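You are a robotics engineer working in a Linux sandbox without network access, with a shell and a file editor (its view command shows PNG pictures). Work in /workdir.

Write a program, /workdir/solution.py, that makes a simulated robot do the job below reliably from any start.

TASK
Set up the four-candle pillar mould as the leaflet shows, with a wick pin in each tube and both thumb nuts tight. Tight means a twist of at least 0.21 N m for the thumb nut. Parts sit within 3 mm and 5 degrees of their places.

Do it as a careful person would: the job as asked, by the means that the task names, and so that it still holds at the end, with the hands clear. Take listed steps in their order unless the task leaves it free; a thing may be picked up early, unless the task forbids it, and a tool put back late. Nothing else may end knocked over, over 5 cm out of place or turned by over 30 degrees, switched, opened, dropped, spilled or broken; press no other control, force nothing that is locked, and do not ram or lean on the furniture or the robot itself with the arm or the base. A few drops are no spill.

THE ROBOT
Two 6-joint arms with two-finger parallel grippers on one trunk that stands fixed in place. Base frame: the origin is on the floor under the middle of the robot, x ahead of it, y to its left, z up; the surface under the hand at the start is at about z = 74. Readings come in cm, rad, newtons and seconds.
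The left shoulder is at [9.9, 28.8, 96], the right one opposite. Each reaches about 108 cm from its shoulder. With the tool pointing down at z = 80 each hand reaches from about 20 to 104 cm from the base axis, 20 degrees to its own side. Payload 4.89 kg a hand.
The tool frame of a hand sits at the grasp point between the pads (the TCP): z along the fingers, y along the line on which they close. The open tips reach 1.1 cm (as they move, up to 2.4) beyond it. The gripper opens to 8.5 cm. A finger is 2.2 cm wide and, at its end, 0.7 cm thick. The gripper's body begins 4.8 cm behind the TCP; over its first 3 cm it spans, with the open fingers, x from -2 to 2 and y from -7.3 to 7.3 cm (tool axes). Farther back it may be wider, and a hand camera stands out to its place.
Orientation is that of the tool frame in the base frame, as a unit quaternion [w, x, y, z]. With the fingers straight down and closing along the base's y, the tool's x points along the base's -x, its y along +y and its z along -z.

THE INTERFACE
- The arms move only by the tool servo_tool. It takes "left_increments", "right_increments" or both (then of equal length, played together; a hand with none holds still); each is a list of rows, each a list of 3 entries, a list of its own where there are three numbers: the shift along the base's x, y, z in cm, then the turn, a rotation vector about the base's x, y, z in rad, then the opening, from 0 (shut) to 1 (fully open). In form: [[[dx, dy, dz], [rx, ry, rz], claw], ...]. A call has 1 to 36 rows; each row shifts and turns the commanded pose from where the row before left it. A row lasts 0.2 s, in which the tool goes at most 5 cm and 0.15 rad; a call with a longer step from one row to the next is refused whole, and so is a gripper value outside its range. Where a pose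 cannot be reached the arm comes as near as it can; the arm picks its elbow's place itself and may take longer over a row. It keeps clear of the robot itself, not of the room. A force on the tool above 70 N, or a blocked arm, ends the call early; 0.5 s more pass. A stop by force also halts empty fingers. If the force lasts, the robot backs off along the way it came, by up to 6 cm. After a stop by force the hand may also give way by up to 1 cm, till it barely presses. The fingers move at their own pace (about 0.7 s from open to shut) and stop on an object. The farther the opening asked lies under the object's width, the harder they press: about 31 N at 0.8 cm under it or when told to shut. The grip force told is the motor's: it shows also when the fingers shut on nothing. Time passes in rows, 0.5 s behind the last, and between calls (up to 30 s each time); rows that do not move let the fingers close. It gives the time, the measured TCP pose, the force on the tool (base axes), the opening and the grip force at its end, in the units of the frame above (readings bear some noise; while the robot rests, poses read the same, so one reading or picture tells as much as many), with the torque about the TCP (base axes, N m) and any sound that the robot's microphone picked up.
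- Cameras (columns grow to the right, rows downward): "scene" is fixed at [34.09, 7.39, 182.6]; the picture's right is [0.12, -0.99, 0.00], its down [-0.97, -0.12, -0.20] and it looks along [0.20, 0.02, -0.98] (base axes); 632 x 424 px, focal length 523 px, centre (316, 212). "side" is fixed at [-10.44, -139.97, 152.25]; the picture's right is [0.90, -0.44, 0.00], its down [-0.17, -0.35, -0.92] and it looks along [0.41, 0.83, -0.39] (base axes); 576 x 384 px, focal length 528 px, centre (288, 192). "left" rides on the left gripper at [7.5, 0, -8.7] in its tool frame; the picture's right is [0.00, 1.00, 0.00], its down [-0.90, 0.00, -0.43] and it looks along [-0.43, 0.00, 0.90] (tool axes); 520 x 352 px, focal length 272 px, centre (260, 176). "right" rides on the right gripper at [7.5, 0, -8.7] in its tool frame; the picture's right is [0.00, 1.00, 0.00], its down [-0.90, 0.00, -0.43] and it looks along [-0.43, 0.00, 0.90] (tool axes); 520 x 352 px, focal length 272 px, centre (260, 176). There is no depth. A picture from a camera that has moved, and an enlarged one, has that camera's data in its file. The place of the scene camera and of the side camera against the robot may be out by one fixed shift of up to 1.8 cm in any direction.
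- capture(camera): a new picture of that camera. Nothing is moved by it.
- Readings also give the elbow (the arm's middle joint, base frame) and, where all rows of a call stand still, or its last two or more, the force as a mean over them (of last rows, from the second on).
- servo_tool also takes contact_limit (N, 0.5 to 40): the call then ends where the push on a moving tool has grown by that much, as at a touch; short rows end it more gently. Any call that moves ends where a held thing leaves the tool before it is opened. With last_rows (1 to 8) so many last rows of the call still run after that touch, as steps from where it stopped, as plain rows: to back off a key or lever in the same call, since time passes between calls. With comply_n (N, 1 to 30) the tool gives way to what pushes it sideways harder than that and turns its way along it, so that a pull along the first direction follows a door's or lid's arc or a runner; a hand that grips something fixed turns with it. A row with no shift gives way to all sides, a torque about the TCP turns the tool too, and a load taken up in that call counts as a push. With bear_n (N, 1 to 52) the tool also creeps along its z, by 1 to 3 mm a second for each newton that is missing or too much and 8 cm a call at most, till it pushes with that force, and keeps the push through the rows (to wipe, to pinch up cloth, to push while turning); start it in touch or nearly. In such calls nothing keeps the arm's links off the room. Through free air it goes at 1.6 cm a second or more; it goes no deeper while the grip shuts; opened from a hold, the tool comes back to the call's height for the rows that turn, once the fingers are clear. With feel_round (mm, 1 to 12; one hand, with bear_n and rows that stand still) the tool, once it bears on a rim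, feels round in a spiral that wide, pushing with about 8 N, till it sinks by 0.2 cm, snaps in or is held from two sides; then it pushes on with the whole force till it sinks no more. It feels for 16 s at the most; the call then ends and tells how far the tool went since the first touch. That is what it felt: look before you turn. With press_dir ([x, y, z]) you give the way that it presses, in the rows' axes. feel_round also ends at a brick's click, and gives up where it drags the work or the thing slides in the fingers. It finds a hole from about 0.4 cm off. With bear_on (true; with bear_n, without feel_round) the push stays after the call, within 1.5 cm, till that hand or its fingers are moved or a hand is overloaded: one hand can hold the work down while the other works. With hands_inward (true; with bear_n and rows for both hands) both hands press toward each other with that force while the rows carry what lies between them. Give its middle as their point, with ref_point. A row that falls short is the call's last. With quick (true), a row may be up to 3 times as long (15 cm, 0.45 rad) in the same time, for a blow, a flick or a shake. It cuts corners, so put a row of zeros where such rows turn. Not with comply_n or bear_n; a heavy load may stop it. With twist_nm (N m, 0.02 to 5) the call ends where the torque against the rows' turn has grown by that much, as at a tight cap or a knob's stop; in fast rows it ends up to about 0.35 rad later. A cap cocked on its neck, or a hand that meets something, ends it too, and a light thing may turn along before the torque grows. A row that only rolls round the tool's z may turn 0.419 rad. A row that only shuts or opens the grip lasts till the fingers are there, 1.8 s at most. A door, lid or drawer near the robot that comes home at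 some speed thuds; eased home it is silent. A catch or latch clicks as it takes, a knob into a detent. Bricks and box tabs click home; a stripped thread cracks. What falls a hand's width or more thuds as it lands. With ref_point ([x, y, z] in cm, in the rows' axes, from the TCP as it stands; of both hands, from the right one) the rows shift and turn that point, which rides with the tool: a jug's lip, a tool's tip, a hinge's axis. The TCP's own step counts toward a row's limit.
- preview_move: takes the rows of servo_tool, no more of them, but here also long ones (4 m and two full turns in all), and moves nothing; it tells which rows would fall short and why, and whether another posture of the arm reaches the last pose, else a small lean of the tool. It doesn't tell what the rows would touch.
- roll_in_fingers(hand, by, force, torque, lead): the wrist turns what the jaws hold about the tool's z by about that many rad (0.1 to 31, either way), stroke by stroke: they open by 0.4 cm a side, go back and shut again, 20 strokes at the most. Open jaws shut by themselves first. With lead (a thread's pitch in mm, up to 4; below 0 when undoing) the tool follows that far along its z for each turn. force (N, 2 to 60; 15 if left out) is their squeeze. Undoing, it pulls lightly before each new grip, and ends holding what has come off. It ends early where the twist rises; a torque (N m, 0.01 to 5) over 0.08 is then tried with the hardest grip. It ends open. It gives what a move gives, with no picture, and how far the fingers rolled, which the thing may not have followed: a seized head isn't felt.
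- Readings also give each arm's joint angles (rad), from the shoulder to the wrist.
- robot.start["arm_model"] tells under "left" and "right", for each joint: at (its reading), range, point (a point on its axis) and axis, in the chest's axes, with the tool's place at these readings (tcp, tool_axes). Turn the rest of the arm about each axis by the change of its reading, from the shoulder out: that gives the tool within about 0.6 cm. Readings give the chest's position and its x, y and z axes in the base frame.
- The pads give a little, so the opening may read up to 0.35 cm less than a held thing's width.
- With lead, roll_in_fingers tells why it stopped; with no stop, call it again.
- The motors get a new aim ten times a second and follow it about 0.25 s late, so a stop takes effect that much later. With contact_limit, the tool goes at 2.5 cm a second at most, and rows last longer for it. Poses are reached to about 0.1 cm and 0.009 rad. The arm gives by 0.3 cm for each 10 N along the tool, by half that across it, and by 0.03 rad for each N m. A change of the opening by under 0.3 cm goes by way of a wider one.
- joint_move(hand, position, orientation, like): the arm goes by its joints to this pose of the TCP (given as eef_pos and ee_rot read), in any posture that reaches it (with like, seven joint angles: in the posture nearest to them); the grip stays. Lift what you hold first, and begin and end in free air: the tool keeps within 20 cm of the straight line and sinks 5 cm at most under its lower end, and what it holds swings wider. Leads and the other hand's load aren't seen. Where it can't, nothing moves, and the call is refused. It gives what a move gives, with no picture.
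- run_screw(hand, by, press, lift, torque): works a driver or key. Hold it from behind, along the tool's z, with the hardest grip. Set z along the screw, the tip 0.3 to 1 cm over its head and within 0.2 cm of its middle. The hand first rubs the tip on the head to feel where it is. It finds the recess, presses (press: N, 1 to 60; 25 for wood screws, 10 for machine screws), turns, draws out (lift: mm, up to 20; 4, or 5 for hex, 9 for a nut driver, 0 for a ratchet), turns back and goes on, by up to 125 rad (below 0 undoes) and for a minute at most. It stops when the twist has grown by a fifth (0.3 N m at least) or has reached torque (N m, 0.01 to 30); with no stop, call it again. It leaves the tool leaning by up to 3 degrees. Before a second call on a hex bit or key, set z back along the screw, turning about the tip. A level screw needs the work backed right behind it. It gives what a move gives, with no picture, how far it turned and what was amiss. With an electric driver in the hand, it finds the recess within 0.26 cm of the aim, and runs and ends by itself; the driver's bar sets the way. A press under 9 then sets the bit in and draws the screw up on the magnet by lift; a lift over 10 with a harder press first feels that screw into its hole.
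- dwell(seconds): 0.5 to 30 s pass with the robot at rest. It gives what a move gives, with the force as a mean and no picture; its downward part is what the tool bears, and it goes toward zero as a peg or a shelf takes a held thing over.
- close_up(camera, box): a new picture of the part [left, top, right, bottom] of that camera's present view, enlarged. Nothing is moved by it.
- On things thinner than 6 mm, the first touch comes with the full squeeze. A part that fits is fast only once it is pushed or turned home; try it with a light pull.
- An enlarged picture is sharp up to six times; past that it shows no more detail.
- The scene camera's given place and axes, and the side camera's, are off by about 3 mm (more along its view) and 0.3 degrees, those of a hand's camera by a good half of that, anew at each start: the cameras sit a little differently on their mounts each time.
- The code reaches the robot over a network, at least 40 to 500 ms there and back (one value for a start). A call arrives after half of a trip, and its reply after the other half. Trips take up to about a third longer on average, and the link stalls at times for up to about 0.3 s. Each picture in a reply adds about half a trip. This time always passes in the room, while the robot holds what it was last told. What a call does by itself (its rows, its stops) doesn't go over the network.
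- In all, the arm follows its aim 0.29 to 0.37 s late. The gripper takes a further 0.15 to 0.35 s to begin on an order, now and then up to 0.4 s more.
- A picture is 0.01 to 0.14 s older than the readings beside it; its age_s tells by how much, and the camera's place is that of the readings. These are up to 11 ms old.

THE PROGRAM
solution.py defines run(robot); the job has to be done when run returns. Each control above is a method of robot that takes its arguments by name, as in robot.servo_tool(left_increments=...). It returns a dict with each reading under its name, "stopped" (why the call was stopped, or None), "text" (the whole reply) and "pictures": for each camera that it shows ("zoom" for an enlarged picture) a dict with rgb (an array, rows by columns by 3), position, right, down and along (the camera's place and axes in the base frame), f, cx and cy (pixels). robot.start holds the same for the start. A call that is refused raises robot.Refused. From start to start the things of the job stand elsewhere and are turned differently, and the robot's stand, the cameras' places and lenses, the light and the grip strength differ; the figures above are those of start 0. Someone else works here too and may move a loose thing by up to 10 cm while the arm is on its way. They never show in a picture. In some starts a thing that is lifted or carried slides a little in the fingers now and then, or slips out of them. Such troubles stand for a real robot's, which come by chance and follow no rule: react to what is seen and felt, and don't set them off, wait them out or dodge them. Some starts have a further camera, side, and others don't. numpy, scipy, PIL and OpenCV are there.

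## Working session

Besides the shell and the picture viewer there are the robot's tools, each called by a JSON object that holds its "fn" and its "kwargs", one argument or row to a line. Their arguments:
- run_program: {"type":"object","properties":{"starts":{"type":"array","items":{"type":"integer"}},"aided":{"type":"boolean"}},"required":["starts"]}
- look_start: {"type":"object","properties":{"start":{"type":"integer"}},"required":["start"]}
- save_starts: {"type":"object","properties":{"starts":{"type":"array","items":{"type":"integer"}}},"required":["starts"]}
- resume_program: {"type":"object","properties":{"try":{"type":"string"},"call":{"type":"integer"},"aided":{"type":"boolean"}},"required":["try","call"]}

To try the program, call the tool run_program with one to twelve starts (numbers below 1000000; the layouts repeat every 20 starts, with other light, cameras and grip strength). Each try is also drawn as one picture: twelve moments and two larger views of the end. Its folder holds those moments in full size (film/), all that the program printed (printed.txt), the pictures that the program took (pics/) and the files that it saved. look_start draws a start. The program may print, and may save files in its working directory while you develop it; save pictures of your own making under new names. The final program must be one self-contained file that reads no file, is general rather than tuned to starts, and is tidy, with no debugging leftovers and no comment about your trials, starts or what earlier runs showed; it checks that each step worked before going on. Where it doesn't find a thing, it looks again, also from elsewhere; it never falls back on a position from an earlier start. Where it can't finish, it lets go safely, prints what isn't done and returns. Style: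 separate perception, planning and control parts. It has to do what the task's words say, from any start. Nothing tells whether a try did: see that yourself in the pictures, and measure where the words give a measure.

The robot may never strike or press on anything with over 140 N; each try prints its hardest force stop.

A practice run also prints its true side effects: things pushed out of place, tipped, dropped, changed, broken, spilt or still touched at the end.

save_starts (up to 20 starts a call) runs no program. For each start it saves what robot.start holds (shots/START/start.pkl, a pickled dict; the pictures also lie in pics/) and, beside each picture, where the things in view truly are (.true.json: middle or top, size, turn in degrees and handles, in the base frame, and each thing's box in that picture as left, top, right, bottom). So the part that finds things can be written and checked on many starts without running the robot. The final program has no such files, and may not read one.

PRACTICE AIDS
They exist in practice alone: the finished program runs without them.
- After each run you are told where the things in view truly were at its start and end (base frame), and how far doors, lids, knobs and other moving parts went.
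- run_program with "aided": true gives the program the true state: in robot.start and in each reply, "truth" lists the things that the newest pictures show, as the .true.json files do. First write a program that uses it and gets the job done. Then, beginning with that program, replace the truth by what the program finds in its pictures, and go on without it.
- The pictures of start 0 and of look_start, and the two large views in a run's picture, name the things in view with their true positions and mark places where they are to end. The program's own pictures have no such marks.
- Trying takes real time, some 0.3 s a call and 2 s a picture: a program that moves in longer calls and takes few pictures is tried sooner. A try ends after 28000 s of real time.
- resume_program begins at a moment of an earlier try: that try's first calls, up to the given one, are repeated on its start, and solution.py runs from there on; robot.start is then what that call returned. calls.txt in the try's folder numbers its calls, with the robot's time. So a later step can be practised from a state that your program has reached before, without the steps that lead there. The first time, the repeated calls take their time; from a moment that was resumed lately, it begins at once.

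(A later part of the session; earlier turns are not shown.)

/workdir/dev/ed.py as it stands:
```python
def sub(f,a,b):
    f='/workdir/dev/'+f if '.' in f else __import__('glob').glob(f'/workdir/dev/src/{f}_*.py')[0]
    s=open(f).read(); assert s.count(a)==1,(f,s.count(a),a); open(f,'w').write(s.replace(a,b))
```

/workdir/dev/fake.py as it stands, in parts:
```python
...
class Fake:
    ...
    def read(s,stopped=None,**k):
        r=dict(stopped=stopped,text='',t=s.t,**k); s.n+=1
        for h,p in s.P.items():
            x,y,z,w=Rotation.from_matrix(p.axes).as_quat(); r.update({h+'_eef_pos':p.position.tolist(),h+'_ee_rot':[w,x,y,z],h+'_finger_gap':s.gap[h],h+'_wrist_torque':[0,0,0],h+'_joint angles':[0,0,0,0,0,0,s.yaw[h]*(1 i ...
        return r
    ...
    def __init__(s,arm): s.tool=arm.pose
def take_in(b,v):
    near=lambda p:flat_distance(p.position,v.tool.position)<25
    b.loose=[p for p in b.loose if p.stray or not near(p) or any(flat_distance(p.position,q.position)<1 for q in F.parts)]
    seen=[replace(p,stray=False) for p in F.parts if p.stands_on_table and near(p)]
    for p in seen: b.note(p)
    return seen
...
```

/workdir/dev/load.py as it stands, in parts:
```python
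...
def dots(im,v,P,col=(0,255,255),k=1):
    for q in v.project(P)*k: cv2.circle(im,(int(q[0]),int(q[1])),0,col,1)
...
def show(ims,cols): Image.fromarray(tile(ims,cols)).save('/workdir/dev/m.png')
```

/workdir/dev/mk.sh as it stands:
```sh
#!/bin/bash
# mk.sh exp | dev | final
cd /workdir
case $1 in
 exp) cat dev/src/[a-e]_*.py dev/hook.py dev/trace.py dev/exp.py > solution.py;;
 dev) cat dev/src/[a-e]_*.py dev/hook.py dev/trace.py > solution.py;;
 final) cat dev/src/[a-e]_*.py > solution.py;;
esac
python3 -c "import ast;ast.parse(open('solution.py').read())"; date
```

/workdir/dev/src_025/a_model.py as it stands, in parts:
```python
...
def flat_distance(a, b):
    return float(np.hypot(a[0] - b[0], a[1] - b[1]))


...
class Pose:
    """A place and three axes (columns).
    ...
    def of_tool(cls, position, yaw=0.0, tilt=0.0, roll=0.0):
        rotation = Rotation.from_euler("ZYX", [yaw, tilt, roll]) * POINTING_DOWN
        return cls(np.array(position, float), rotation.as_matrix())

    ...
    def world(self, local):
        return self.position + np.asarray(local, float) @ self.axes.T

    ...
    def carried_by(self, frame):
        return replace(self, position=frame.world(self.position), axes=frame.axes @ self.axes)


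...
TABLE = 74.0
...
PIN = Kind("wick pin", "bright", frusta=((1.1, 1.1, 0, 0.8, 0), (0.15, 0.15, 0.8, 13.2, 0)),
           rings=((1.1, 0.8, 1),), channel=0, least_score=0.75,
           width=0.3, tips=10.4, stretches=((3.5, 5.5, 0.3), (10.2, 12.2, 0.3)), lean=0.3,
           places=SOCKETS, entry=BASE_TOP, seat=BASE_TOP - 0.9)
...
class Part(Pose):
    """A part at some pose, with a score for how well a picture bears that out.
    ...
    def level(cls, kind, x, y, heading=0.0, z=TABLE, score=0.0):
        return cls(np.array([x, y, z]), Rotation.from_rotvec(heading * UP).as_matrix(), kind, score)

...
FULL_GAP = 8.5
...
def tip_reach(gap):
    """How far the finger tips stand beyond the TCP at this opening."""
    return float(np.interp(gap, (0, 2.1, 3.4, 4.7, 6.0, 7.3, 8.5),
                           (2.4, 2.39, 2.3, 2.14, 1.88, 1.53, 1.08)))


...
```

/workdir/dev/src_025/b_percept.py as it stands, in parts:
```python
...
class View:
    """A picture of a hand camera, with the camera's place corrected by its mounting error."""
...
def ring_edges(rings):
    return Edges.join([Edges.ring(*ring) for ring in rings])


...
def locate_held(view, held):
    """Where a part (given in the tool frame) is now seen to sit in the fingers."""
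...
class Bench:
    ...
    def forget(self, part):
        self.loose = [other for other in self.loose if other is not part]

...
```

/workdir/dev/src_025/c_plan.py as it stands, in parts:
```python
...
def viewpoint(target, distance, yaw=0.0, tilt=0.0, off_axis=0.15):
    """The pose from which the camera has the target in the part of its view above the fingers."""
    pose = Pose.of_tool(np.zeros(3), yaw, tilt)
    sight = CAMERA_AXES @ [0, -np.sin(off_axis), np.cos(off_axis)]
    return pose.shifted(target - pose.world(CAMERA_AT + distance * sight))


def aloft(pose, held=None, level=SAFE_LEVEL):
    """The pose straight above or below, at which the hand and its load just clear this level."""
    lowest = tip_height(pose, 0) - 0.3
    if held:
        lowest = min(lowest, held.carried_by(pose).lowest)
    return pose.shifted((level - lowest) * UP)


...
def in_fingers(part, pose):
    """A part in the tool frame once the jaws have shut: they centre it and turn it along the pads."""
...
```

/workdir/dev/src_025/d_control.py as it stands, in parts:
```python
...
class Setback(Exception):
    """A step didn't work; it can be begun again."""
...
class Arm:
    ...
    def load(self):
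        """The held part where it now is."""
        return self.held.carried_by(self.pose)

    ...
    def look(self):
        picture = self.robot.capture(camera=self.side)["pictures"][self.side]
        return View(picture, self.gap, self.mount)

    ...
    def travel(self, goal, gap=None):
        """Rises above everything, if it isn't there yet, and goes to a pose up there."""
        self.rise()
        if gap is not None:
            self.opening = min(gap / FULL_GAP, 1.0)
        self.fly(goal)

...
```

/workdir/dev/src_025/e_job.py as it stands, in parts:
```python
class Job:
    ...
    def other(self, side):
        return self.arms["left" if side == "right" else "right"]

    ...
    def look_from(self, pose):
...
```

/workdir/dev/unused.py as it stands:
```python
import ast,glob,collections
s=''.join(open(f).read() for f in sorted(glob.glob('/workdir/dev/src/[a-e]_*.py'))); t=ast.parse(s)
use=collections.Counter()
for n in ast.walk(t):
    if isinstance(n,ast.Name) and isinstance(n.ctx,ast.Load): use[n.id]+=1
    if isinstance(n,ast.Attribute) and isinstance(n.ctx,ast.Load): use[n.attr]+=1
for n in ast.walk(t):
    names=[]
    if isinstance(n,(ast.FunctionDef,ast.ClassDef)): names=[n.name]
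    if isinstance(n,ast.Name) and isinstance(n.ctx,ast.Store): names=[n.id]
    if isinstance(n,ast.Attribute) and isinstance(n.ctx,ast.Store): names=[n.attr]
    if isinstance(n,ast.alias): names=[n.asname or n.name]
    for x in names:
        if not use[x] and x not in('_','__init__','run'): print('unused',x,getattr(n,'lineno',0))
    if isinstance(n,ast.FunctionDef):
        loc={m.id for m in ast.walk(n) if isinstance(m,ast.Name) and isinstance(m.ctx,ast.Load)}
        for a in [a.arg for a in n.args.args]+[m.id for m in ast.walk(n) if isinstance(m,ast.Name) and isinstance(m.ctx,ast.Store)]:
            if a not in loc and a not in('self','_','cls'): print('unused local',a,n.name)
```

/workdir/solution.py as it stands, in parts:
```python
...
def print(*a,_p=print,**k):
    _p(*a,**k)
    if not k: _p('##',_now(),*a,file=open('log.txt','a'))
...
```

```bash
cd /workdir/dev; python3 - <<'E'
from ed import sub
sub('e','''    def pick(self, grasp):
        """Takes a standing part, after a close look at it."""
        arm, bench, part, kind = self.arm, self.bench, grasp.part, grasp.part.kind
        if not part.stray:
            arm.travel(aloft(grasp.pose), FULL_GAP)
            seen = [other for other in bench.take_in(arm.look())
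                    if other.kind is kind and flat_distance(other.middle, part.middle) < 1.8]
            bench.forget(part)
            if not seen:
                raise Setback(f"the {kind.name} isn't where it was")
            part = seen[0]
        bench.forget(part)
''','''    def look_closely(self, grasp):
        """A standing part as it is seen from straight above or, failing that, from aslant."""
        bench, part = self.bench, grasp.part
        self.arm.travel(aloft(grasp.pose), FULL_GAP)
        aslant = (self.look_from(viewpoint(part.position, 32, yaw, -0.2)) for yaw in (0, 1.0, -1.0))
        for view in chain([self.arm.look()], aslant):
            seen = [other for other in bench.take_in(view)
                    if other.kind is part.kind and flat_distance(other.middle, part.middle) < 1.8]
            if seen:
                return seen[0]
            if part not in bench.loose:
                break
        bench.forget(part)
        raise Setback(f"the {part.kind.name} isn't where it was")

    def pick(self, grasp):
        """Takes a standing part, after a close look at it."""
        arm, bench, kind = self.arm, self.bench, grasp.part.kind
        part = grasp.part if grasp.part.stray else self.look_closely(grasp)
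        bench.forget(part)
''')
E
python3 unused.py; awk 'length>105' src/*.py
# dry run in which the first close look often shows nothing
sed 's/^def take_in(b,v):/def take_in(b,v):\n    if abs(v.tool.tool_angles[1])<.01 and F.rng.random()<.4: return []/' fake.py > fake_blind.py
(python3 fake.py 0.01 1 5 > /tmp/f1.txt 2>&1 & python3 fake_blind.py 0.005 15 12 > /tmp/f2.txt 2>&1 & python3 fake_blind.py 0.005 4 19 > /tmp/f3.txt 2>&1 & python3 fake_blind.py 0.005 5 18 > /tmp/f4.txt 2>&1 & wait); cat /tmp/f[1-4].txt | grep -v "set down\|Trying again: the .* slipped" | head -40
```

```text
Done: all parts are home, and both thumb nuts bear 0.32 N m.
== layout 1 home 17 calls 365 t 949 real 15
   handover seal [-0.    -0.     1.277] [-90.  68.  -0.] [ -7.   3. -68.]
Done: all parts are home, and both thumb nuts bear 0.32 N m.
== layout 5 home 17 calls 451 t 1157 real 11
Done: all parts are home, and both thumb nuts bear 0.32 N m.
== layout 15 home 17 calls 320 t 857 real 8
Done: all parts are home, and both thumb nuts bear 0.32 N m.
== layout 12 home 17 calls 353 t 912 real 13
Done: all parts are home, and both thumb nuts bear 0.32 N m.
== layout 4 home 17 calls 314 t 831 real 7
Done: all parts are home, and both thumb nuts bear 0.32 N m.
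== layout 19 home 17 calls 317 t 835 real 8
   handover seal [-0.     0.     1.277] [90. 68.  0.] [-14.  -6.  68.]
   handover seal [-0.    -0.     1.277] [-90.  67.  -0.] [ -0.   0. -68.]
Done: all parts are home, and both thumb nuts bear 0.32 N m.
== layout 5 home 17 calls 443 t 1135 real 18
Done: all parts are home, and both thumb nuts bear 0.32 N m.
== layout 18 home 17 calls 321 t 849 real 4
```

```bash
cd /workdir/dev; cp -r src src_027; ./mk.sh final; cp ../solution.py final_027.py; wc -l ../solution.py; grep -nE "open\(|pickle|truth|log\(|TODO|debug|start [0-9]|import " ../solution.py; grep -n "print(" ../solution.py; cd /tmp && python3 -c "
import importlib.util as u; s=u.spec_from_file_location('solution','/workdir/solution.py'); m=u.module_from_spec(s); s.loader.exec_module(m); print(m.run)"
```

```text
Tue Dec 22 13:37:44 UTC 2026
2005 ../solution.py
7:from contextlib import suppress
8:from dataclasses import dataclass, field, replace
9:from functools import cached_property
10:from itertools import chain, product
12:import cv2
13:import numpy as np
14:from scipy import ndimage
15:from scipy.spatial import cKDTree
16:from scipy.spatial.transform import Rotation
1969:                print(f"Trying again: {setback}.")
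1988:                print(f"While leaving off: {trouble}.")
2001:        print(f"Done: all parts are home, and both thumb nuts bear {TIGHT} N m.")
2003:        print(f"Stopping: {impasse}. Not done: {', '.join(job.not_done())}.")
<function run at 0x7fe663545ee0>
```

{"fn": "run_program", "kwargs": {
  "starts": [301,422,547,668,790,811,934,1056,1175,1289,1300,1412]
}}

```text
start 301: the program ran to its end; ended at 1343 s after 464 calls; force stops 0; side effects: none; picture: runs/027_start301/film.png
truly, at the start (base frame, cm): wick pin middle [63.0, 27.5, 80.6], turned -103.0 degrees; mould seal middle [70.5, 28.9, 75.0], turned -76.0 degrees; mould tube middle [86.9, -6.7, 78.5], turned 79.0 degrees; wick pin middle [62.1, 23.0, 80.6], turned -114.0 degrees; mould seal middle [80.7, 42.6, 75.0], turned -114.0 degrees; mould tube middle [79.3, -28.3, 78.5], turned -111.0 degrees; wick pin middle [62.4, 18.5, 80.6], turned -70.0 degrees; mould seal middle [79.9, 24.1, 75.0], turned -29.0 degrees; mould tube middle [56.9, -16.4, 78.5], turned 148.0 degrees; wick pin middle [59.0, 5.0, 80.6], turned -113.0 degrees; mould seal middle [54.9, -5.8, 75.0], turned 118.0 degrees; mould tube middle [68.7, -31.9, 78.5], turned 37.0 degrees; pouring trough middle [78.4, 0.7, 75.1], turned -85.0 degrees; spacer sleeve middle [52.2, 15.3, 75.0], turned 158.0 degrees; spacer sleeve middle [65.5, -20.6, 75.0], turned -56.0 degrees; thumb nut middle [48.2, -29.9, 74.8], turned 82.0 degrees
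truly, at the end (base frame, cm): wick pin middle [67.9, 7.1, 81.3], turned -72.0 degrees; mould seal middle [67.9, 1.6, 76.6], turned -168.0 degrees; mould tube middle [67.9, 7.0, 81.0], turned -11.0 degrees; wick pin middle [67.9, 1.7, 81.3], turned -102.0 degrees; mould seal middle [67.9, 7.0, 76.6], turned 156.0 degrees; mould tube middle [67.9, -3.7, 81.0], turned -21.0 degrees; wick pin middle [67.9, -3.7, 81.3], turned -82.0 degrees; mould seal middle [67.9, -3.7, 76.6], turned 58.0 degrees; mould tube middle [67.9, -9.1, 81.0], turned -122.0 degrees; wick pin middle [67.9, -9.1, 81.3], turned -148.0 degrees; mould seal middle [67.9, -9.1, 76.6], turned -154.0 degrees; mould tube middle [67.9, 1.6, 81.0], turned -53.0 degrees; pouring trough middle [67.9, -1.0, 86.1], turned -90.0 degrees; spacer sleeve middle [67.9, 11.7, 86.9], turned 68.0 degrees; spacer sleeve middle [68.0, -13.8, 86.9], turned 4.0 degrees; thumb nut middle [67.9, 11.8, 88.7], turned 145.0 degrees
Trying again: the fingers missed the seal.
Done: all parts are home, and both thumb nuts bear 0.32 N m.

start 422: the program ran to its end; ended at 1462 s after 473 calls; force stops 0; side effects: none; picture: runs/027_start422/film.png
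truly, at the start (base frame, cm): wick pin middle [64.8, 15.9, 80.6], turned -60.0 degrees; mould seal middle [55.4, 30.5, 75.0], turned 130.0 degrees; mould tube middle [78.2, -42.7, 78.5], turned -104.0 degrees; wick pin middle [57.6, 20.3, 80.6], turned -53.0 degrees; mould seal middle [65.2, 31.9, 75.0], turned 117.0 degrees; mould tube middle [56.7, -15.1, 78.5], turned -158.0 degrees; wick pin middle [57.0, 13.8, 80.6], turned -98.0 degrees; mould seal middle [89.0, 21.2, 75.0], turned -133.0 degrees; mould tube middle [72.9, -31.6, 78.5], turned -28.0 degrees; wick pin middle [59.1, 5.8, 80.6], turned -81.0 degrees; mould seal middle [69.2, 10.0, 75.0], turned 162.0 degrees; mould tube middle [52.7, -40.3, 78.5], turned -61.0 degrees; pouring trough middle [81.9, -19.8, 75.1], turned 89.0 degrees; spacer sleeve middle [70.4, -43.0, 75.0], turned -59.0 degrees; spacer sleeve middle [63.0, -34.8, 75.0], turned 82.0 degrees; thumb nut middle [53.7, -1.5, 74.8], turned -77.0 degrees
truly, at the end (base frame, cm): wick pin middle [67.9, -13.6, 81.3], turned -76.0 degrees; mould seal middle [67.9, -2.9, 76.6], turned 33.0 degrees; mould tube middle [67.9, -2.8, 81.0], turned 166.0 degrees; wick pin middle [67.9, -2.9, 81.3], turned -27.0 degrees; mould seal middle [67.9, -8.2, 76.6], turned 30.0 degrees; mould tube middle [67.8, -19.0, 81.0], turned -68.0 degrees; wick pin middle [67.9, -8.3, 81.3], turned -99.0 degrees; mould seal middle [67.9, -13.6, 76.6], turned -42.0 degrees; mould tube middle [67.9, -13.6, 81.0], turned 61.0 degrees; wick pin middle [67.9, -19.0, 81.3], turned -105.0 degrees; mould seal middle [67.9, -19.0, 76.6], turned -125.0 degrees; mould tube middle [67.9, -8.2, 81.0], turned -150.0 degrees; pouring trough middle [67.9, -10.9, 86.1],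 turned 90.0 degrees; spacer sleeve middle [67.9, 1.8, 86.9], turned -150.0 degrees; spacer sleeve middle [67.8, -23.7, 86.9], turned 168.0 degrees; thumb nut middle [67.9, 1.8, 88.7], turned -15.0 degrees
Done: all parts are home, and both thumb nuts bear 0.32 N m.

start 547: the program ran to its end; ended at 1505 s after 514 calls; force stops 0; side effects: none; picture: runs/027_start547/film.png
truly, at the start (base frame, cm): wick pin middle [58.2, 32.4, 80.6], turned -88.0 degrees; mould seal middle [78.2, 34.8, 75.0], turned 177.0 degrees; mould tube middle [87.1, -30.3, 78.5], turned 66.0 degrees; wick pin middle [54.3, 22.4, 80.6], turned -85.0 degrees; mould seal middle [71.4, 18.3, 75.0], turned -111.0 degrees; mould tube middle [53.0, -24.0, 78.5], turned 53.0 degrees; wick pin middle [59.9, 22.8, 80.6], turned -110.0 degrees; mould seal middle [51.2, 12.5, 75.0], turned 16.0 degrees; mould tube middle [72.8, -39.1, 78.5], turned -179.0 degrees; wick pin middle [59.9, 15.0, 80.6], turned -68.0 degrees; mould seal middle [56.0, -0.2, 75.0], turned 99.0 degrees; mould tube middle [63.5, -25.8, 78.5], turned -87.0 degrees; pouring trough middle [82.0, -9.6, 75.1], turned -109.0 degrees; spacer sleeve middle [51.7, -14.5, 75.0], turned -5.0 degrees; spacer sleeve middle [53.3, -33.9, 75.0], turned 15.0 degrees; thumb nut middle [54.4, -7.2, 74.8], turned -13.0 degrees
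truly, at the end (base frame, cm): wick pin middle [68.0, 2.1, 81.3], turned -49.0 degrees; mould seal middle [68.0, 2.0, 76.6], turned 84.0 degrees; mould tube middle [67.9, -3.4, 81.0], turned -24.0 degrees; wick pin middle [67.9, -3.3, 81.3], turned -70.0 degrees; mould seal middle [67.9, -3.4, 76.6], turned 157.0 degrees; mould tube middle [68.0, -8.7, 81.0], turned 144.0 degrees; wick pin middle [67.9, -14.1, 81.3], turned -146.0 degrees; mould seal middle [68.0, -8.7, 76.6], turned 104.0 degrees; mould tube middle [68.0, 2.0, 81.0], turned 91.0 degrees; wick pin middle [68.0, -8.7, 81.3], turned -81.0 degrees; mould seal middle [67.9, -14.1, 76.6], turned -166.0 degrees; mould tube middle [67.9, -14.1, 81.0], turned 102.0 degrees; pouring trough middle [68.0, -6.0, 86.1], turned -90.0 degrees; spacer sleeve middle [67.9, -18.8, 86.9], turned 85.0 degrees; spacer sleeve middle [68.0, 6.8, 86.9], turned -79.0 degrees; thumb nut middle [67.9, -18.8, 88.7], turned -7.0 degrees
Trying again: the tube slipped out of the fingers.
Trying again: the arm was stopped on its way.
Trying again: the pouring trough slipped out of the fingers.
Trying again: the spacer sleeve slipped out of the fingers.
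Done: all parts are home, and both thumb nuts bear 0.32 N m.

start 668: the program ran to its end; ended at 1458 s after 479 calls; force stops 0; side effects: none; picture: runs/027_start668/film.png
truly, at the start (base frame, cm): wick pin middle [60.3, 22.9, 80.6], turned -127.0 degrees; mould seal middle [75.1, 14.3, 75.0], turned -84.0 degrees; mould tube middle [80.8, -54.1, 78.5], turned -41.0 degrees; wick pin middle [68.4, 1.9, 80.6], turned -83.0 degrees; mould seal middle [56.6, -14.0, 75.0], turned 14.0 degrees; mould tube middle [55.5, -34.6, 78.5], turned 66.0 degrees; wick pin middle [64.7, 9.0, 80.6], turned -97.0 degrees; mould seal middle [87.4, -3.6, 75.0], turned 141.0 degrees; mould tube middle [71.7, -40.9, 78.5], turned -146.0 degrees; wick pin middle [56.1, -4.2, 80.6], turned -110.0 degrees; mould seal middle [75.0, 23.6, 75.0], turned -71.0 degrees; mould tube middle [84.9, -47.4, 78.5], turned -171.0 degrees; pouring trough middle [86.7, -22.7, 75.1], turned 69.0 degrees; spacer sleeve middle [64.3, -49.0, 75.0], turned 48.0 degrees; spacer sleeve middle [79.0, -60.6, 75.0], turned -23.0 degrees; thumb nut middle [64.5, -22.1, 74.8], turned -26.0 degrees
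truly, at the end (base frame, cm): wick pin middle [72.9, -7.9, 81.3], turned -79.0 degrees; mould seal middle [73.0, -18.7, 76.6], turned 8.0 degrees; mould tube middle [73.0, -7.9, 81.0], turned -131.0 degrees; wick pin middle [72.9, -24.2, 81.3], turned -116.0 degrees; mould seal middle [73.0, -24.2, 76.6], turned 103.0 degrees; mould tube middle [73.0, -18.7, 81.0], turned 156.0 degrees; wick pin middle [73.0, -13.4, 81.3], turned -97.0 degrees; mould seal middle [72.9, -13.4, 76.6], turned 54.0 degrees; mould tube middle [73.0, -24.2, 81.0], turned -57.0 degrees; wick pin middle [73.0, -18.7, 81.3], turned -123.0 degrees; mould seal middle [73.0, -7.9, 76.6], turned -161.0 degrees; mould tube middle [73.0, -13.4, 81.0], turned 100.0 degrees; pouring trough middle [73.0, -16.1, 86.1], turned 90.0 degrees; spacer sleeve middle [73.0, -28.8, 86.9], turned 138.0 degrees; spacer sleeve middle [73.0, -3.3, 86.9], turned -115.0 degrees; thumb nut middle [72.9, -3.2, 88.7], turned 9.0 degrees
Trying again: the fingers missed the spacer sleeve.
Done: all parts are home, and both thumb nuts bear 0.32 N m.

start 790: the program ran to its end; ended at 1352 s after 430 calls; force stops 0; side effects: none; picture: runs/027_start790/film.png
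truly, at the start (base frame, cm): wick pin middle [57.9, 29.1, 80.6], turned -87.0 degrees; mould seal middle [77.4, 27.1, 75.0], turned -79.0 degrees; mould tube middle [77.2, -16.6, 78.5], turned -78.0 degrees; wick pin middle [59.7, 24.7, 80.6], turned -118.0 degrees; mould seal middle [47.4, 36.0, 75.0], turned -10.0 degrees; mould tube middle [49.4, -4.5, 78.5], turned 27.0 degrees; wick pin middle [46.0, 17.1, 80.6], turned -96.0 degrees; mould seal middle [78.3, 47.4, 75.0], turned -169.0 degrees; mould tube middle [50.3, -13.9, 78.5], turned 63.0 degrees; wick pin middle [52.8, 20.3, 80.6], turned -85.0 degrees; mould seal middle [69.1, 27.1, 75.0], turned -51.0 degrees; mould tube middle [52.9, -32.4, 78.5], turned -52.0 degrees; pouring trough middle [76.3, 3.3, 75.1], turned -89.0 degrees; spacer sleeve middle [46.1, 3.9, 75.0], turned 92.0 degrees; spacer sleeve middle [53.1, -23.9, 75.0], turned -149.0 degrees; thumb nut middle [77.5, -29.4, 74.8], turned 78.0 degrees
truly, at the end (base frame, cm): wick pin middle [62.9, 12.1, 81.3], turned -48.0 degrees; mould seal middle [62.9, -4.0, 76.6], turned 11.0 degrees; mould tube middle [62.9, 6.7, 81.0], turned -168.0 degrees; wick pin middle [62.9, 6.7, 81.3], turned -104.0 degrees; mould seal middle [62.9, 6.7, 76.6], turned -102.0 degrees; mould tube middle [63.0, -4.0, 81.0], turned 117.0 degrees; wick pin middle [63.0, 1.3, 81.3], turned -109.0 degrees; mould seal middle [62.9, 12.1, 76.6], turned 102.0 degrees; mould tube middle [63.0, 1.4, 81.0], turned 153.0 degrees; wick pin middle [62.9, -4.0, 81.3], turned -119.0 degrees; mould seal middle [63.0, 1.4, 76.6], turned 40.0 degrees; mould tube middle [62.9, 12.1, 81.0], turned -143.0 degrees; pouring trough middle [62.9, 4.0, 86.1], turned -90.0 degrees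; spacer sleeve middle [63.0, 16.8, 86.9], turned 2.0 degrees; spacer sleeve middle [62.9, -8.8, 86.9], turned -59.0 degrees; thumb nut middle [63.0, 16.8, 88.7], turned 167.0 degrees
Done: all parts are home, and both thumb nuts bear 0.32 N m.

start 811: the program ran to its end; ended at 1496 s after 497 calls; force stops 0; side effects: none; picture: runs/027_start811/film.png
truly, at the start (base frame, cm): wick pin middle [62.9, 25.9, 80.6], turned -66.0 degrees; mould seal middle [83.2, 15.6, 75.0], turned -135.0 degrees; mould tube middle [69.7, -52.1, 78.5], turned 21.0 degrees; wick pin middle [71.8, 10.2, 80.6], turned -58.0 degrees; mould seal middle [58.3, 15.1, 75.0], turned 37.0 degrees; mould tube middle [71.0, -35.4, 78.5], turned 46.0 degrees; wick pin middle [65.2, 11.6, 80.6], turned -115.0 degrees; mould seal middle [70.6, 20.7, 75.0], turned 124.0 degrees; mould tube middle [84.9, -31.7, 78.5], turned 18.0 degrees; wick pin middle [62.4, 5.4, 80.6], turned -95.0 degrees; mould seal middle [61.3, -18.2, 75.0], turned -58.0 degrees; mould tube middle [80.9, -44.7, 78.5], turned -79.0 degrees; pouring trough middle [87.1, -8.5, 75.1], turned 98.0 degrees; spacer sleeve middle [93.3, -25.7, 75.0], turned -178.0 degrees; spacer sleeve middle [61.6, -7.8, 75.0], turned 119.0 degrees; thumb nut middle [61.1, -38.0, 74.8], turned -153.0 degrees
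truly, at the end (base frame, cm): wick pin middle [73.0, -8.3, 81.3], turned -52.0 degrees; mould seal middle [73.0, -8.3, 76.6], turned 133.0 degrees; mould tube middle [73.0, -2.9, 81.0], turned -68.0 degrees; wick pin middle [73.0, -2.9, 81.3], turned -27.0 degrees; mould seal middle [73.1, -13.7, 76.6], turned 123.0 degrees; mould tube middle [73.1, -19.1, 81.0], turned 136.0 degrees; wick pin middle [73.1, -13.7, 81.3], turned -127.0 degrees; mould seal middle [73.0, -2.9, 76.6], turned 36.0 degrees; mould tube middle [73.1, -13.7, 81.0], turned 108.0 degrees; wick pin middle [73.1, -19.1, 81.3], turned -136.0 degrees; mould seal middle [73.1, -19.1, 76.6], turned 37.0 degrees; mould tube middle [73.0, -8.3, 81.0], turned -168.0 degrees; pouring trough middle [73.0, -11.0, 86.1], turned 90.0 degrees; spacer sleeve middle [73.0, 1.8, 86.9], turned 93.0 degrees; spacer sleeve middle [73.0, -23.8, 86.9], turned -152.0 degrees; thumb nut middle [73.1, -23.8, 88.7], turned -130.0 degrees
Trying again: the fingers missed the seal.
Done: all parts are home, and both thumb nuts bear 0.32 N m.

start 934: the program ran to its end; ended at 1361 s after 453 calls; force stops 0; side effects: none; picture: runs/027_start934/film.png
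truly, at the start (base frame, cm): wick pin middle [53.0, 35.1, 80.6], turned -105.0 degrees; mould seal middle [72.0, 18.3, 75.0], turned 120.0 degrees; mould tube middle [61.7, -36.2, 78.5], turned -33.0 degrees; wick pin middle [62.7, 23.0, 80.6], turned -70.0 degrees; mould seal middle [46.4, 10.2, 75.0], turned 160.0 degrees; mould tube middle [51.8, -20.9, 78.5], turned -20.0 degrees; wick pin middle [55.4, 20.3, 80.6], turned -88.0 degrees; mould seal middle [46.5, 21.2, 75.0], turned -68.0 degrees; mould tube middle [60.0, -29.3, 78.5], turned 72.0 degrees; wick pin middle [54.6, 10.3, 80.6], turned -75.0 degrees; mould seal middle [69.6, 39.9, 75.0], turned -24.0 degrees; mould tube middle [82.8, -21.9, 78.5], turned 176.0 degrees; pouring trough middle [73.6, -4.1, 75.1], turned -93.0 degrees; spacer sleeve middle [75.8, -22.6, 75.0], turned 46.0 degrees; spacer sleeve middle [52.5, 1.9, 75.0], turned 147.0 degrees; thumb nut middle [50.1, -3.4, 74.8], turned 129.0 degrees
truly, at the end (base frame, cm): wick pin middle [63.0, 7.0, 81.3], turned -73.0 degrees; mould seal middle [63.0, -3.7, 76.6], turned -147.0 degrees; mould tube middle [63.0, 1.6, 81.0], turned -93.0 degrees; wick pin middle [62.9, 1.7, 81.3], turned -57.0 degrees; mould seal middle [63.0, -9.2, 76.6], turned -109.0 degrees; mould tube middle [63.0, -9.2, 81.0], turned 70.0 degrees; wick pin middle [63.0, -3.8, 81.3], turned -99.0 degrees; mould seal middle [63.0, 1.7, 76.6], turned -160.0 degrees; mould tube middle [63.0, 7.0, 81.0], turned -18.0 degrees; wick pin middle [63.0, -9.2, 81.3], turned -108.0 degrees; mould seal middle [63.0, 7.0, 76.6], turned -115.0 degrees; mould tube middle [63.0, -3.8, 81.0], turned -94.0 degrees; pouring trough middle [63.0, -1.1, 86.1], turned -90.0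 degrees; spacer sleeve middle [63.0, -13.9, 86.9], turned 135.0 degrees; spacer sleeve middle [62.9, 11.8, 86.9], turned 73.0 degrees; thumb nut middle [63.0, -13.8, 88.7], turned 133.0 degrees
Trying again: the fingers missed the thumb nut.
Done: all parts are home, and both thumb nuts bear 0.32 N m.

start 1056: the program ran to its end; ended at 1490 s after 468 calls; force stops 0; side effects: none; picture: runs/027_start1056/film.png
truly, at the start (base frame, cm): wick pin middle [54.5, 29.2, 80.6], turned -60.0 degrees; mould seal middle [52.0, 15.8, 75.0], turned 87.0 degrees; mould tube middle [56.6, -48.2, 78.5], turned -12.0 degrees; wick pin middle [62.4, 25.3, 80.6], turned -63.0 degrees; mould seal middle [85.0, 30.0, 75.0], turned 168.0 degrees; mould tube middle [92.5, -27.0, 78.5], turned -132.0 degrees; wick pin middle [58.5, 18.8, 80.6], turned -79.0 degrees; mould seal middle [59.1, 37.8, 75.0], turned 45.0 degrees; mould tube middle [58.3, 3.2, 78.5], turned -136.0 degrees; wick pin middle [67.0, 19.0, 80.6], turned -126.0 degrees; mould seal middle [73.6, 18.0, 75.0], turned -20.0 degrees; mould tube middle [70.7, -48.9, 78.5], turned 83.0 degrees; pouring trough middle [82.9, 5.9, 75.1], turned 95.0 degrees; spacer sleeve middle [90.6, -6.3, 75.0], turned 21.0 degrees; spacer sleeve middle [75.2, -33.9, 75.0], turned 94.0 degrees; thumb nut middle [50.0, -40.0, 74.8], turned 179.0 degrees
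truly, at the end (base frame, cm): wick pin middle [67.9, 2.1, 81.3], turned -28.0 degrees; mould seal middle [68.0, -8.7, 76.6], turned 176.0 degrees; mould tube middle [67.9, -3.4, 81.0], turned -102.0 degrees; wick pin middle [67.9, -3.3, 81.3], turned -51.0 degrees; mould seal middle [67.9, -3.4, 76.6], turned 79.0 degrees; mould tube middle [67.9, 2.0, 81.0], turned 137.0 degrees; wick pin middle [67.9, -14.2, 81.3], turned -109.0 degrees; mould seal middle [67.9, 2.0, 76.6], turned -43.0 degrees; mould tube middle [67.9, -14.1, 81.0], turned -47.0 degrees; wick pin middle [67.9, -8.7, 81.3], turned -128.0 degrees; mould seal middle [67.9, -14.2, 76.6], turned 75.0 degrees; mould tube middle [68.0, -8.8, 81.0], turned 172.0 degrees; pouring trough middle [67.9, -6.1, 86.1], turned 90.0 degrees; spacer sleeve middle [67.9, 6.7, 86.9], turned -58.0 degrees; spacer sleeve middle [67.9, -18.8, 86.9], turned -176.0 degrees; thumb nut middle [67.9, 6.8, 88.7], turned -126.0 degrees
Trying again: the fingers missed the spacer sleeve.
Done: all parts are home, and both thumb nuts bear 0.32 N m.

start 1175: the program ran to its end; ended at 1577 s after 528 calls; force stops 0; side effects: none; picture: runs/027_start1175/film.png
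truly, at the start (base frame, cm): wick pin middle [65.0, 31.8, 80.6], turned -100.0 degrees; mould seal middle [61.7, 7.0, 75.0], turned 79.0 degrees; mould tube middle [56.5, -19.2, 78.5], turned -99.0 degrees; wick pin middle [54.2, 14.4, 80.6], turned -91.0 degrees; mould seal middle [73.5, 14.0, 75.0], turned 100.0 degrees; mould tube middle [64.1, -37.2, 78.5], turned -156.0 degrees; wick pin middle [70.9, 20.1, 80.6], turned -81.0 degrees; mould seal middle [84.6, 39.4, 75.0], turned -160.0 degrees; mould tube middle [69.9, -27.7, 78.5], turned 153.0 degrees; wick pin middle [55.7, 5.4, 80.6], turned -64.0 degrees; mould seal middle [57.7, -0.4, 75.0], turned 3.0 degrees; mould tube middle [82.9, -37.3, 78.5], turned 52.0 degrees; pouring trough middle [84.4, 1.9, 75.1], turned -87.0 degrees; spacer sleeve middle [80.5, -29.3, 75.0], turned 94.0 degrees; spacer sleeve middle [56.4, -33.3, 75.0], turned -73.0 degrees; thumb nut middle [63.9, -7.8, 74.8], turned 81.0 degrees
truly, at the end (base frame, cm): wick pin middle [72.9, 2.1, 81.3], turned -74.0 degrees; mould seal middle [72.9, -14.0, 76.6], turned 169.0 degrees; mould tube middle [72.9, -8.6, 81.0], turned -10.0 degrees; wick pin middle [72.9, -14.1, 81.3], turned -147.0 degrees; mould seal middle [72.9, -3.2, 76.6], turned -53.0 degrees; mould tube middle [72.9, 2.1, 81.0], turned 126.0 degrees; wick pin middle [72.9, -8.7, 81.3], turned -83.0 degrees; mould seal middle [72.9, 2.1, 76.6], turned 107.0 degrees; mould tube middle [72.9, -14.0, 81.0], turned -117.0 degrees; wick pin middle [72.9, -3.2, 81.3], turned -52.0 degrees; mould seal middle [72.9, -8.7, 76.6], turned 96.0 degrees; mould tube middle [72.9, -3.2, 81.0], turned -37.0 degrees; pouring trough middle [72.9, -6.0, 86.1], turned -90.0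 degrees; spacer sleeve middle [72.9, -18.8, 86.9], turned -175.0 degrees; spacer sleeve middle [72.9, 6.8, 86.9], turned -164.0 degrees; thumb nut middle [72.9, 6.8, 88.7], turned 107.0 degrees
Trying again: the tube slipped out of the fingers.
Trying again: the tube slipped out of the fingers.
Done: all parts are home, and both thumb nuts bear 0.32 N m.

start 1289: the program ran to its end; ended at 1362 s after 448 calls; force stops 0; side effects: none; picture: runs/027_start1289/film.png
truly, at the start (base frame, cm): wick pin middle [61.5, 26.0, 80.6], turned -117.0 degrees; mould seal middle [52.1, 35.4, 75.0], turned -75.0 degrees; mould tube middle [52.3, -12.4, 78.5], turned -102.0 degrees; wick pin middle [58.8, 35.9, 80.6], turned -97.0 degrees; mould seal middle [52.1, -0.9, 75.0], turned -35.0 degrees; mould tube middle [77.4, -22.4, 78.5], turned 165.0 degrees; wick pin middle [56.5, 26.9, 80.6], turned -56.0 degrees; mould seal middle [53.8, 19.7, 75.0], turned -22.0 degrees; mould tube middle [53.7, -20.1, 78.5], turned 129.0 degrees; wick pin middle [60.2, 9.3, 80.6], turned -80.0 degrees; mould seal middle [58.8, 43.2, 75.0], turned -104.0 degrees; mould tube middle [74.4, -35.0, 78.5], turned -29.0 degrees; pouring trough middle [83.6, 4.6, 75.1], turned -78.0 degrees; spacer sleeve middle [70.5, -21.5, 75.0], turned -33.0 degrees; spacer sleeve middle [59.7, -14.1, 75.0], turned -144.0 degrees; thumb nut middle [80.7, -15.7, 74.8], turned 73.0 degrees
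truly, at the end (base frame, cm): wick pin middle [68.0, 1.3, 81.3], turned -129.0 degrees; mould seal middle [67.9, 6.7, 76.6], turned -171.0 degrees; mould tube middle [68.0, -4.1, 81.0], turned -12.0 degrees; wick pin middle [67.9, 12.1, 81.3], turned -72.0 degrees; mould seal middle [68.0, -4.1, 76.6], turned 59.0 degrees; mould tube middle [68.0, 1.3, 81.0], turned -105.0 degrees; wick pin middle [67.9, 6.7, 81.3], turned -53.0 degrees; mould seal middle [68.0, 1.3, 76.6], turned 74.0 degrees; mould tube middle [68.0, 12.1, 81.0], turned 38.0 degrees; wick pin middle [68.0, -4.1, 81.3], turned -106.0 degrees; mould seal middle [68.0, 12.0, 76.6], turned 169.0 degrees; mould tube middle [68.0, 6.7, 81.0], turned -119.0 degrees; pouring trough middle [68.0, 4.0, 86.1], turned -90.0 degrees; spacer sleeve middle [67.9, 16.8, 86.9], turned -125.0 degrees; spacer sleeve middle [68.0, -8.8, 86.9], turned -53.0 degrees; thumb nut middle [67.9, 16.8, 88.7], turned 97.0 degrees
Done: all parts are home, and both thumb nuts bear 0.32 N m.

start 1300: the program ran to its end; ended at 1457 s after 471 calls; force stops 0; side effects: none; picture: runs/027_start1300/film.png
truly, at the start (base frame, cm): wick pin middle [46.1, 34.1, 80.6], turned -97.0 degrees; mould seal middle [67.7, 25.4, 75.0], turned -130.0 degrees; mould tube middle [50.9, 3.9, 78.5], turned -105.0 degrees; wick pin middle [53.8, 29.8, 80.6], turned -86.0 degrees; mould seal middle [64.0, 44.8, 75.0], turned -116.0 degrees; mould tube middle [51.1, -7.4, 78.5], turned -176.0 degrees; wick pin middle [58.3, 32.7, 80.6], turned -76.0 degrees; mould seal middle [50.5, 14.8, 75.0], turned 167.0 degrees; mould tube middle [53.9, -36.8, 78.5], turned -24.0 degrees; wick pin middle [54.2, 23.5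, 80.6], turned -106.0 degrees; mould seal middle [79.4, 34.1, 75.0], turned -16.0 degrees; mould tube middle [50.0, -24.1, 78.5], turned -130.0 degrees; pouring trough middle [74.9, -5.8, 75.1], turned -102.0 degrees; spacer sleeve middle [61.0, -30.3, 75.0], turned 26.0 degrees; spacer sleeve middle [63.1, -41.6, 75.0], turned 20.0 degrees; thumb nut middle [50.4, -16.3, 74.8], turned 101.0 degrees
truly, at the end (base frame, cm): wick pin middle [62.9, 12.1, 81.3], turned -71.0 degrees; mould seal middle [62.9, 1.3, 76.6], turned -38.0 degrees; mould tube middle [63.0, 1.3, 81.0], turned -15.0 degrees; wick pin middle [62.9, 1.3, 81.3], turned -96.0 degrees; mould seal middle [62.9, 12.1, 76.6], turned 156.0 degrees; mould tube middle [63.0, -4.1, 81.0], turned -86.0 degrees; wick pin middle [63.0, 6.6, 81.3], turned -59.0 degrees; mould seal middle [62.9, -4.1, 76.6], turned -101.0 degrees; mould tube middle [62.9, 12.1, 81.0], turned -114.0 degrees; wick pin middle [62.9, -4.1, 81.3], turned -144.0 degrees; mould seal middle [62.9, 6.6, 76.6], turned -101.0 degrees; mould tube middle [62.9, 6.7, 81.0], turned 140.0 degrees; pouring trough middle [62.9, 4.0, 86.1], turned -90.0 degrees; spacer sleeve middle [62.9, -8.8, 86.9], turned 117.0 degrees; spacer sleeve middle [63.0, 16.7, 86.9], turned -71.0 degrees; thumb nut middle [63.0, 16.8, 88.7], turned -172.0 degrees
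Done: all parts are home, and both thumb nuts bear 0.32 N m.

start 1412: the program ran to its end; ended at 483 s after 216 calls; force stops 0; side effects: none; picture: runs/027_start1412/film.png
truly, at the start (base frame, cm): wick pin middle [65.7, 29.4, 80.6], turned -93.0 degrees; mould seal middle [60.5, 41.9, 75.0], turned -23.0 degrees; mould tube middle [61.9, -18.6, 78.5], turned -7.0 degrees; wick pin middle [73.2, 12.0, 80.6], turned -98.0 degrees; mould seal middle [56.7, 2.8, 75.0], turned -164.0 degrees; mould tube middle [64.2, -34.7, 78.5], turned -62.0 degrees; wick pin middle [55.3, 10.9, 80.6], turned -92.0 degrees; mould seal middle [57.2, 18.2, 75.0], turned -108.0 degrees; mould tube middle [80.3, -26.1, 78.5], turned -103.0 degrees; wick pin middle [69.7, 18.8, 80.6], turned -75.0 degrees; mould seal middle [81.4, 38.0, 75.0], turned -120.0 degrees; mould tube middle [88.1, -36.3, 78.5], turned 80.0 degrees; pouring trough middle [89.2, -4.7, 75.1], turned -94.0 degrees; spacer sleeve middle [63.8, -8.1, 75.0], turned 151.0 degrees; spacer sleeve middle [65.3, -1.3, 75.0], turned -29.0 degrees; thumb nut middle [56.7, -36.4, 74.8], turned 47.0 degrees
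truly, at the end (base frame, cm): wick pin middle [78.4, 20.2, 74.6], turned -81.0 degrees; mould seal middle [60.5, 41.9, 75.0], turned -23.0 degrees; mould tube middle [61.9, -18.6, 78.5], turned -7.0 degrees; wick pin middle [73.0, -3.4, 81.3], turned -54.0 degrees; mould seal middle [56.7, 2.8, 75.0], turned -164.0 degrees; mould tube middle [64.2, -34.7, 78.5], turned -62.0 degrees; wick pin middle [73.0, -14.1, 81.3], turned -130.0 degrees; mould seal middle [57.2, 18.2, 75.0], turned -108.0 degrees; mould tube middle [80.3, -26.1, 78.5], turned -103.0 degrees; wick pin middle [73.0, -8.7, 81.3], turned -75.0 degrees; mould seal middle [81.4, 38.0, 75.0], turned -120.0 degrees; mould tube middle [88.1, -36.3, 78.5], turned 80.0 degrees; pouring trough middle [89.2, -4.7, 75.1], turned -94.0 degrees; spacer sleeve middle [63.8, -8.1, 75.0], turned 151.0 degrees; spacer sleeve middle [65.3, -1.3, 75.0], turned -29.0 degrees; thumb nut middle [56.7, -36.4, 74.8], turned 47.0 degrees
Trying again: the wick pin slipped out of the fingers.
Trying again: the wick pin slipped out of the fingers.
Trying again: the wick pin won't go home.
Trying again: the wick pin met something on its way to the table.
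Trying again: the wick pin met something on its way to the table.
Trying again: the wick pin met something on its way to the table.
Trying again: the wick pin met something on its way to the table.
Trying again: the wick pin met something on its way to the table.
Trying again: the wick pin met something on its way to the table.
Trying again: the wick pin met something on its way to the table.
Trying again: the wick pin met something on its way to the table.
Trying again: the wick pin met something on its way to the table.
Trying again: the wick pin met something on its way to the table.
Trying again: the wick pin met something on its way to the table.
Trying again: the wick pin met something on its way to the table.
Trying again: the wick pin met something on its way to the table.
Stopping: too many steps went wrong. Not done: 1 x wick pin, 4 x seal, 4 x tube, 1 x pouring trough, 2 x spacer sleeve, 2 x thumb nut, tightening the thumb nuts.
While leaving off: the wick pin met something on its way to the table.
```

View /workdir/runs/027_start1412/film.png

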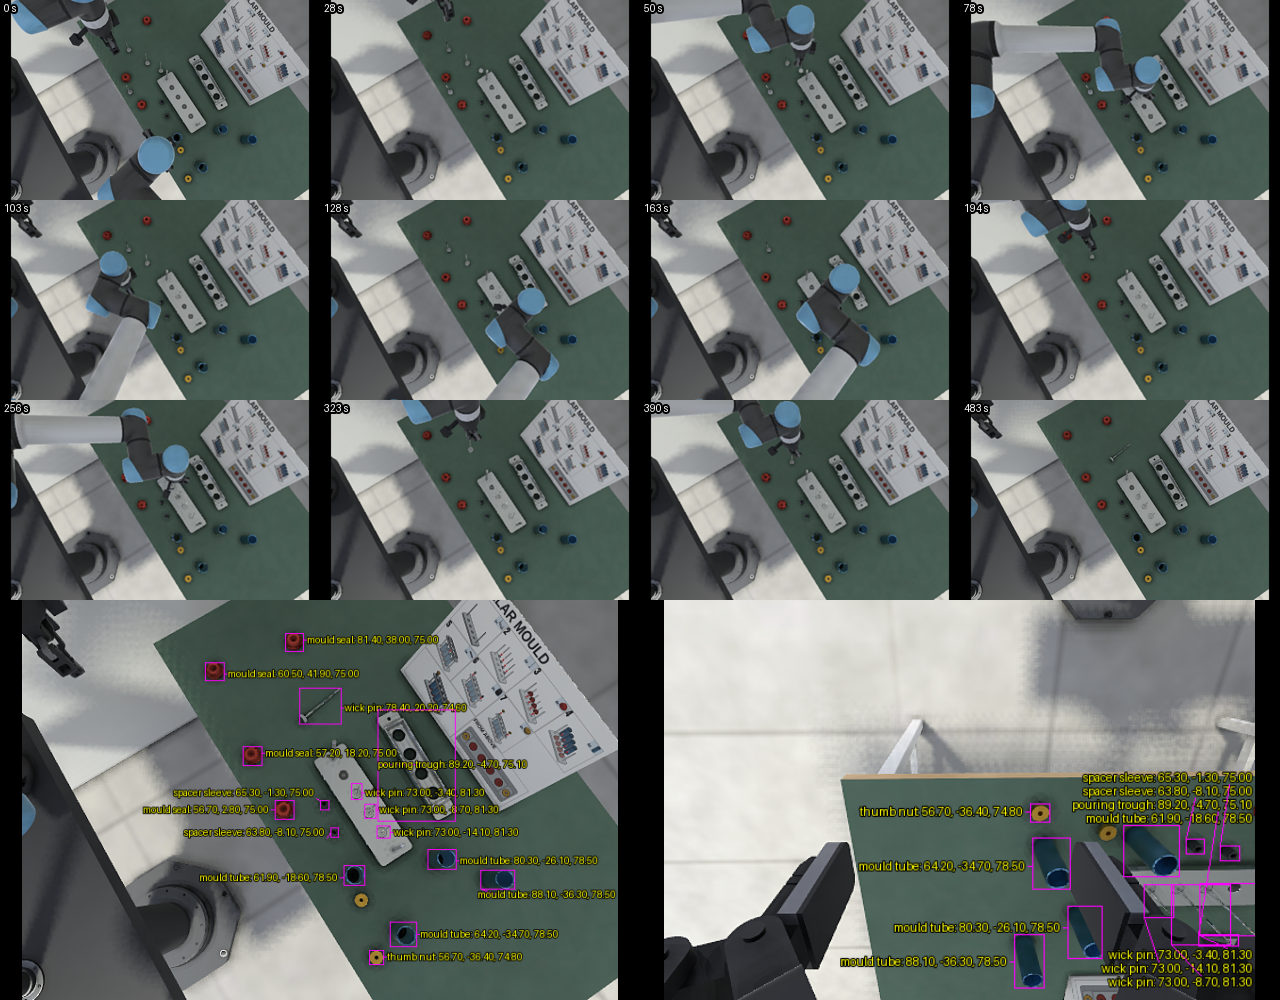

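```bash
cd /workdir/runs/027_start1412; ls pics | grep png | tr '\n' ' '; echo; sed -n 70,216p calls.txt | awk '{printf "%s:%s:%s ", $1,$2,substr($4,1,3)}'; echo; cat pics/$(ls pics | grep json | tail -1)
```

```text
000_left.png 000_right.png 000_scene.png 000_side.png 004_right.png 006_right.png 009_right.png 011_right.png 014_right.png 018_left.png 020_left.png 023_left.png 025_left.png 028_left.png 030_left.png 036_left.png 040_left.png 045_left.png 054_left.png 058_right.png 064_right.png 069_right.png 074_right.png 084_right.png 086_right.png 091_right.png 096_right.png 102_right.png 106_left.png 110_left.png 117_left.png 120_left.png 125_left.png 130_left.png 138_left.png 146_left.png 154_left.png 166_left.png 174_left.png 182_left.png 188_left.png 195_left.png 201_left.png 208_left.png 215_left.png 221_left.png 228_left.png 234_left.png 241_left.png 247_left.png 254_left.png 
70:146.5:ser 71:146.7:cap 72:148.7:ser 73:151.8:ser 74:154.3:ser 75:154.4:cap 76:156.6:ser 77:161.5:ser 78:163.1:dwe 79:165.0:ser 80:165.2:cap 81:169.7:ser 82:172.7:ser 83:172.9:cap 84:174.4:ser 85:179.1:ser 86:180.4:ser 87:180.6:cap 88:182.3:ser 89:184.6:ser 90:186.2:dwe 91:187.9:ser 92:190.4:ser 93:190.5:cap 94:193.8:ser 95:193.9:cap 96:196.0:ser 97:200.7:ser 98:202.0:ser 99:203.5:ser 100:203.6:cap 101:205.4:ser 102:208.3:ser 103:210.8:ser 104:211.0:cap 105:213.1:ser 106:220.6:ser 107:222.5:ser 108:223.8:ser 109:226.1:ser 110:228.6:ser 111:228.7:cap 112:230.9:ser 113:238.4:ser 114:240.3:ser 115:241.6:ser 116:243.9:ser 117:246.2:ser 118:246.4:cap 119:248.5:ser 120:256.0:ser 121:257.9:ser 122:259.2:ser 123:261.5:ser 124:263.8:ser 125:263.9:cap 126:266.1:ser 127:273.6:ser 128:275.4:ser 129:277.9:ser 130:278.5:pre 131:281.2:ser 132:289.2:ser 133:291.9:ser 134:293.2:ser 135:293.3:cap 136:294.0:pre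 137:295.3:ser 138:303.2:ser 139:304.3:ser 140:307.0:ser 141:308.3:ser 142:308.4:cap 143:309.1:pre 144:310.4:ser 145:318.3:ser 146:319.4:ser 147:322.1:ser 148:323.4:ser 149:323.5:cap 150:324.2:pre 151:325.5:ser 152:333.6:ser 153:336.2:ser 154:337.5:ser 155:337.6:cap 156:338.3:pre 157:339.6:ser 158:347.7:ser 159:350.4:ser 160:351.7:ser 161:351.8:cap 162:352.5:pre 163:353.8:ser 164:361.9:ser 165:364.6:ser 166:365.9:ser 167:366.0:cap 168:366.6:pre 169:367.9:ser 170:376.0:ser 171:378.7:ser 172:380.0:ser 173:380.1:cap 174:380.8:pre 175:382.1:ser 176:390.1:ser 177:392.8:ser 178:394.1:ser 179:394.2:cap 180:394.9:pre 181:396.2:ser 182:404.2:ser 183:406.9:ser 184:408.2:ser 185:408.4:cap 186:409.0:pre 187:410.3:ser 188:418.4:ser 189:421.1:ser 190:422.4:ser 191:422.5:cap 192:423.2:pre 193:424.5:ser 194:432.5:ser 195:435.2:ser 196:436.5:ser 197:436.6:cap 198:437.3:pre 199:438.6:ser 200:446.7:ser 201:449.4:ser 202:450.7:ser 203:450.8:cap 204:451.5:pre 205:452.8:ser 206:460.9:ser 207:463.6:ser 208:464.9:ser 209:465.0:cap 210:465.6:pre 211:466.9:ser 212:475.0:ser 213:477.8:ser 214:479.1:ser 215:479.2:cap 216:482.9:ser 
{"position": [64.79, 17.95, 112.68], "right": [-0.0039, 1.0, 0.0003], "down": [0.9025, 0.0033, 0.4306], "along": [0.4306, 0.002, -0.9026], "f": 271.7, "cx": 260.0, "cy": 176.0, "age_s": 0.047}
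```

```bash
cd /workdir/dev; mkdir -p keep1412; cp ../runs/027_start1412/pics/* keep1412/; cat > tmp.py <<'E'
exec(open("load.py").read())
def view(name,gap):
    p=json.load(open(f'keep1412/{name}.json')); p['rgb']=np.array(Image.open(f'keep1412/{name}.png').convert('RGB')); return View(p,gap)
ims=[]
for name in ('036_left','120_left','125_left','130_left','138_left','146_left','154_left','166_left','254_left'):
    v=view(name,0.3)
    held=in_fingers(Part.level(PIN,0,0),Pose.of_tool([0,0,TABLE+PIN.tips+tip_reach(.3)]))
    s=locate_held(v,held); print(name,v.tool.position,np.degrees(v.tool.tool_angles).round(),s.position,s.axis,round(s.score,2))
    im=np.uint8(v.rgb).copy(); dots(im,v,held.carried_by(v.tool).world(ring_edges(PIN.rings).points)); cv2.putText(im,name,(5,20),0,0.7,(255,255,0),2); ims.append(im)
show(ims,3)
E
python3 tmp.py
```

```text
036_left [73.145 11.913 86.999] [-45.   0.   0.] [ 0.174  0.037 12.818] [-0.015 -0.002 -1.   ] 0.94
120_left [65.084 25.649 93.52 ] [-0.  0.  0.] [ 0.    -0.    12.798] [-0. -0. -1.] 0.0
125_left [65.139 25.509 86.783] [-0. -0.  0.] [ 0.187  0.056 12.799] [-0.016 -0.004 -1.   ] 0.98
130_left [ 61.42    2.148 103.806] [37. -0. -0.] [ 0.252  0.006 12.815] [-0.022 -0.    -1.   ] 0.17
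138_left [ 61.422   2.037 103.892] [37. -3. -0.] [-0.    -0.    12.798] [ 0.  0. -1.] 0.0
146_left [ 61.514   2.237 103.797] [37. -3.  0.] [ 0.267  0.006 12.812] [-0.023 -0.    -1.   ] 0.04
154_left [ 61.282   1.909 103.957] [37. -4. -0.] [-0.    -0.    12.798] [-0.  0. -1.] 0.0
166_left [ 72.243  17.832 104.046] [-0.  0.  0.] [-0.    -0.    12.798] [ 0.  0. -1.] 0.0
254_left [ 72.314  17.952 103.953] [ 0. -0.  0.] [-0.    -0.    12.798] [ 0. -0. -1.] 0.0
```

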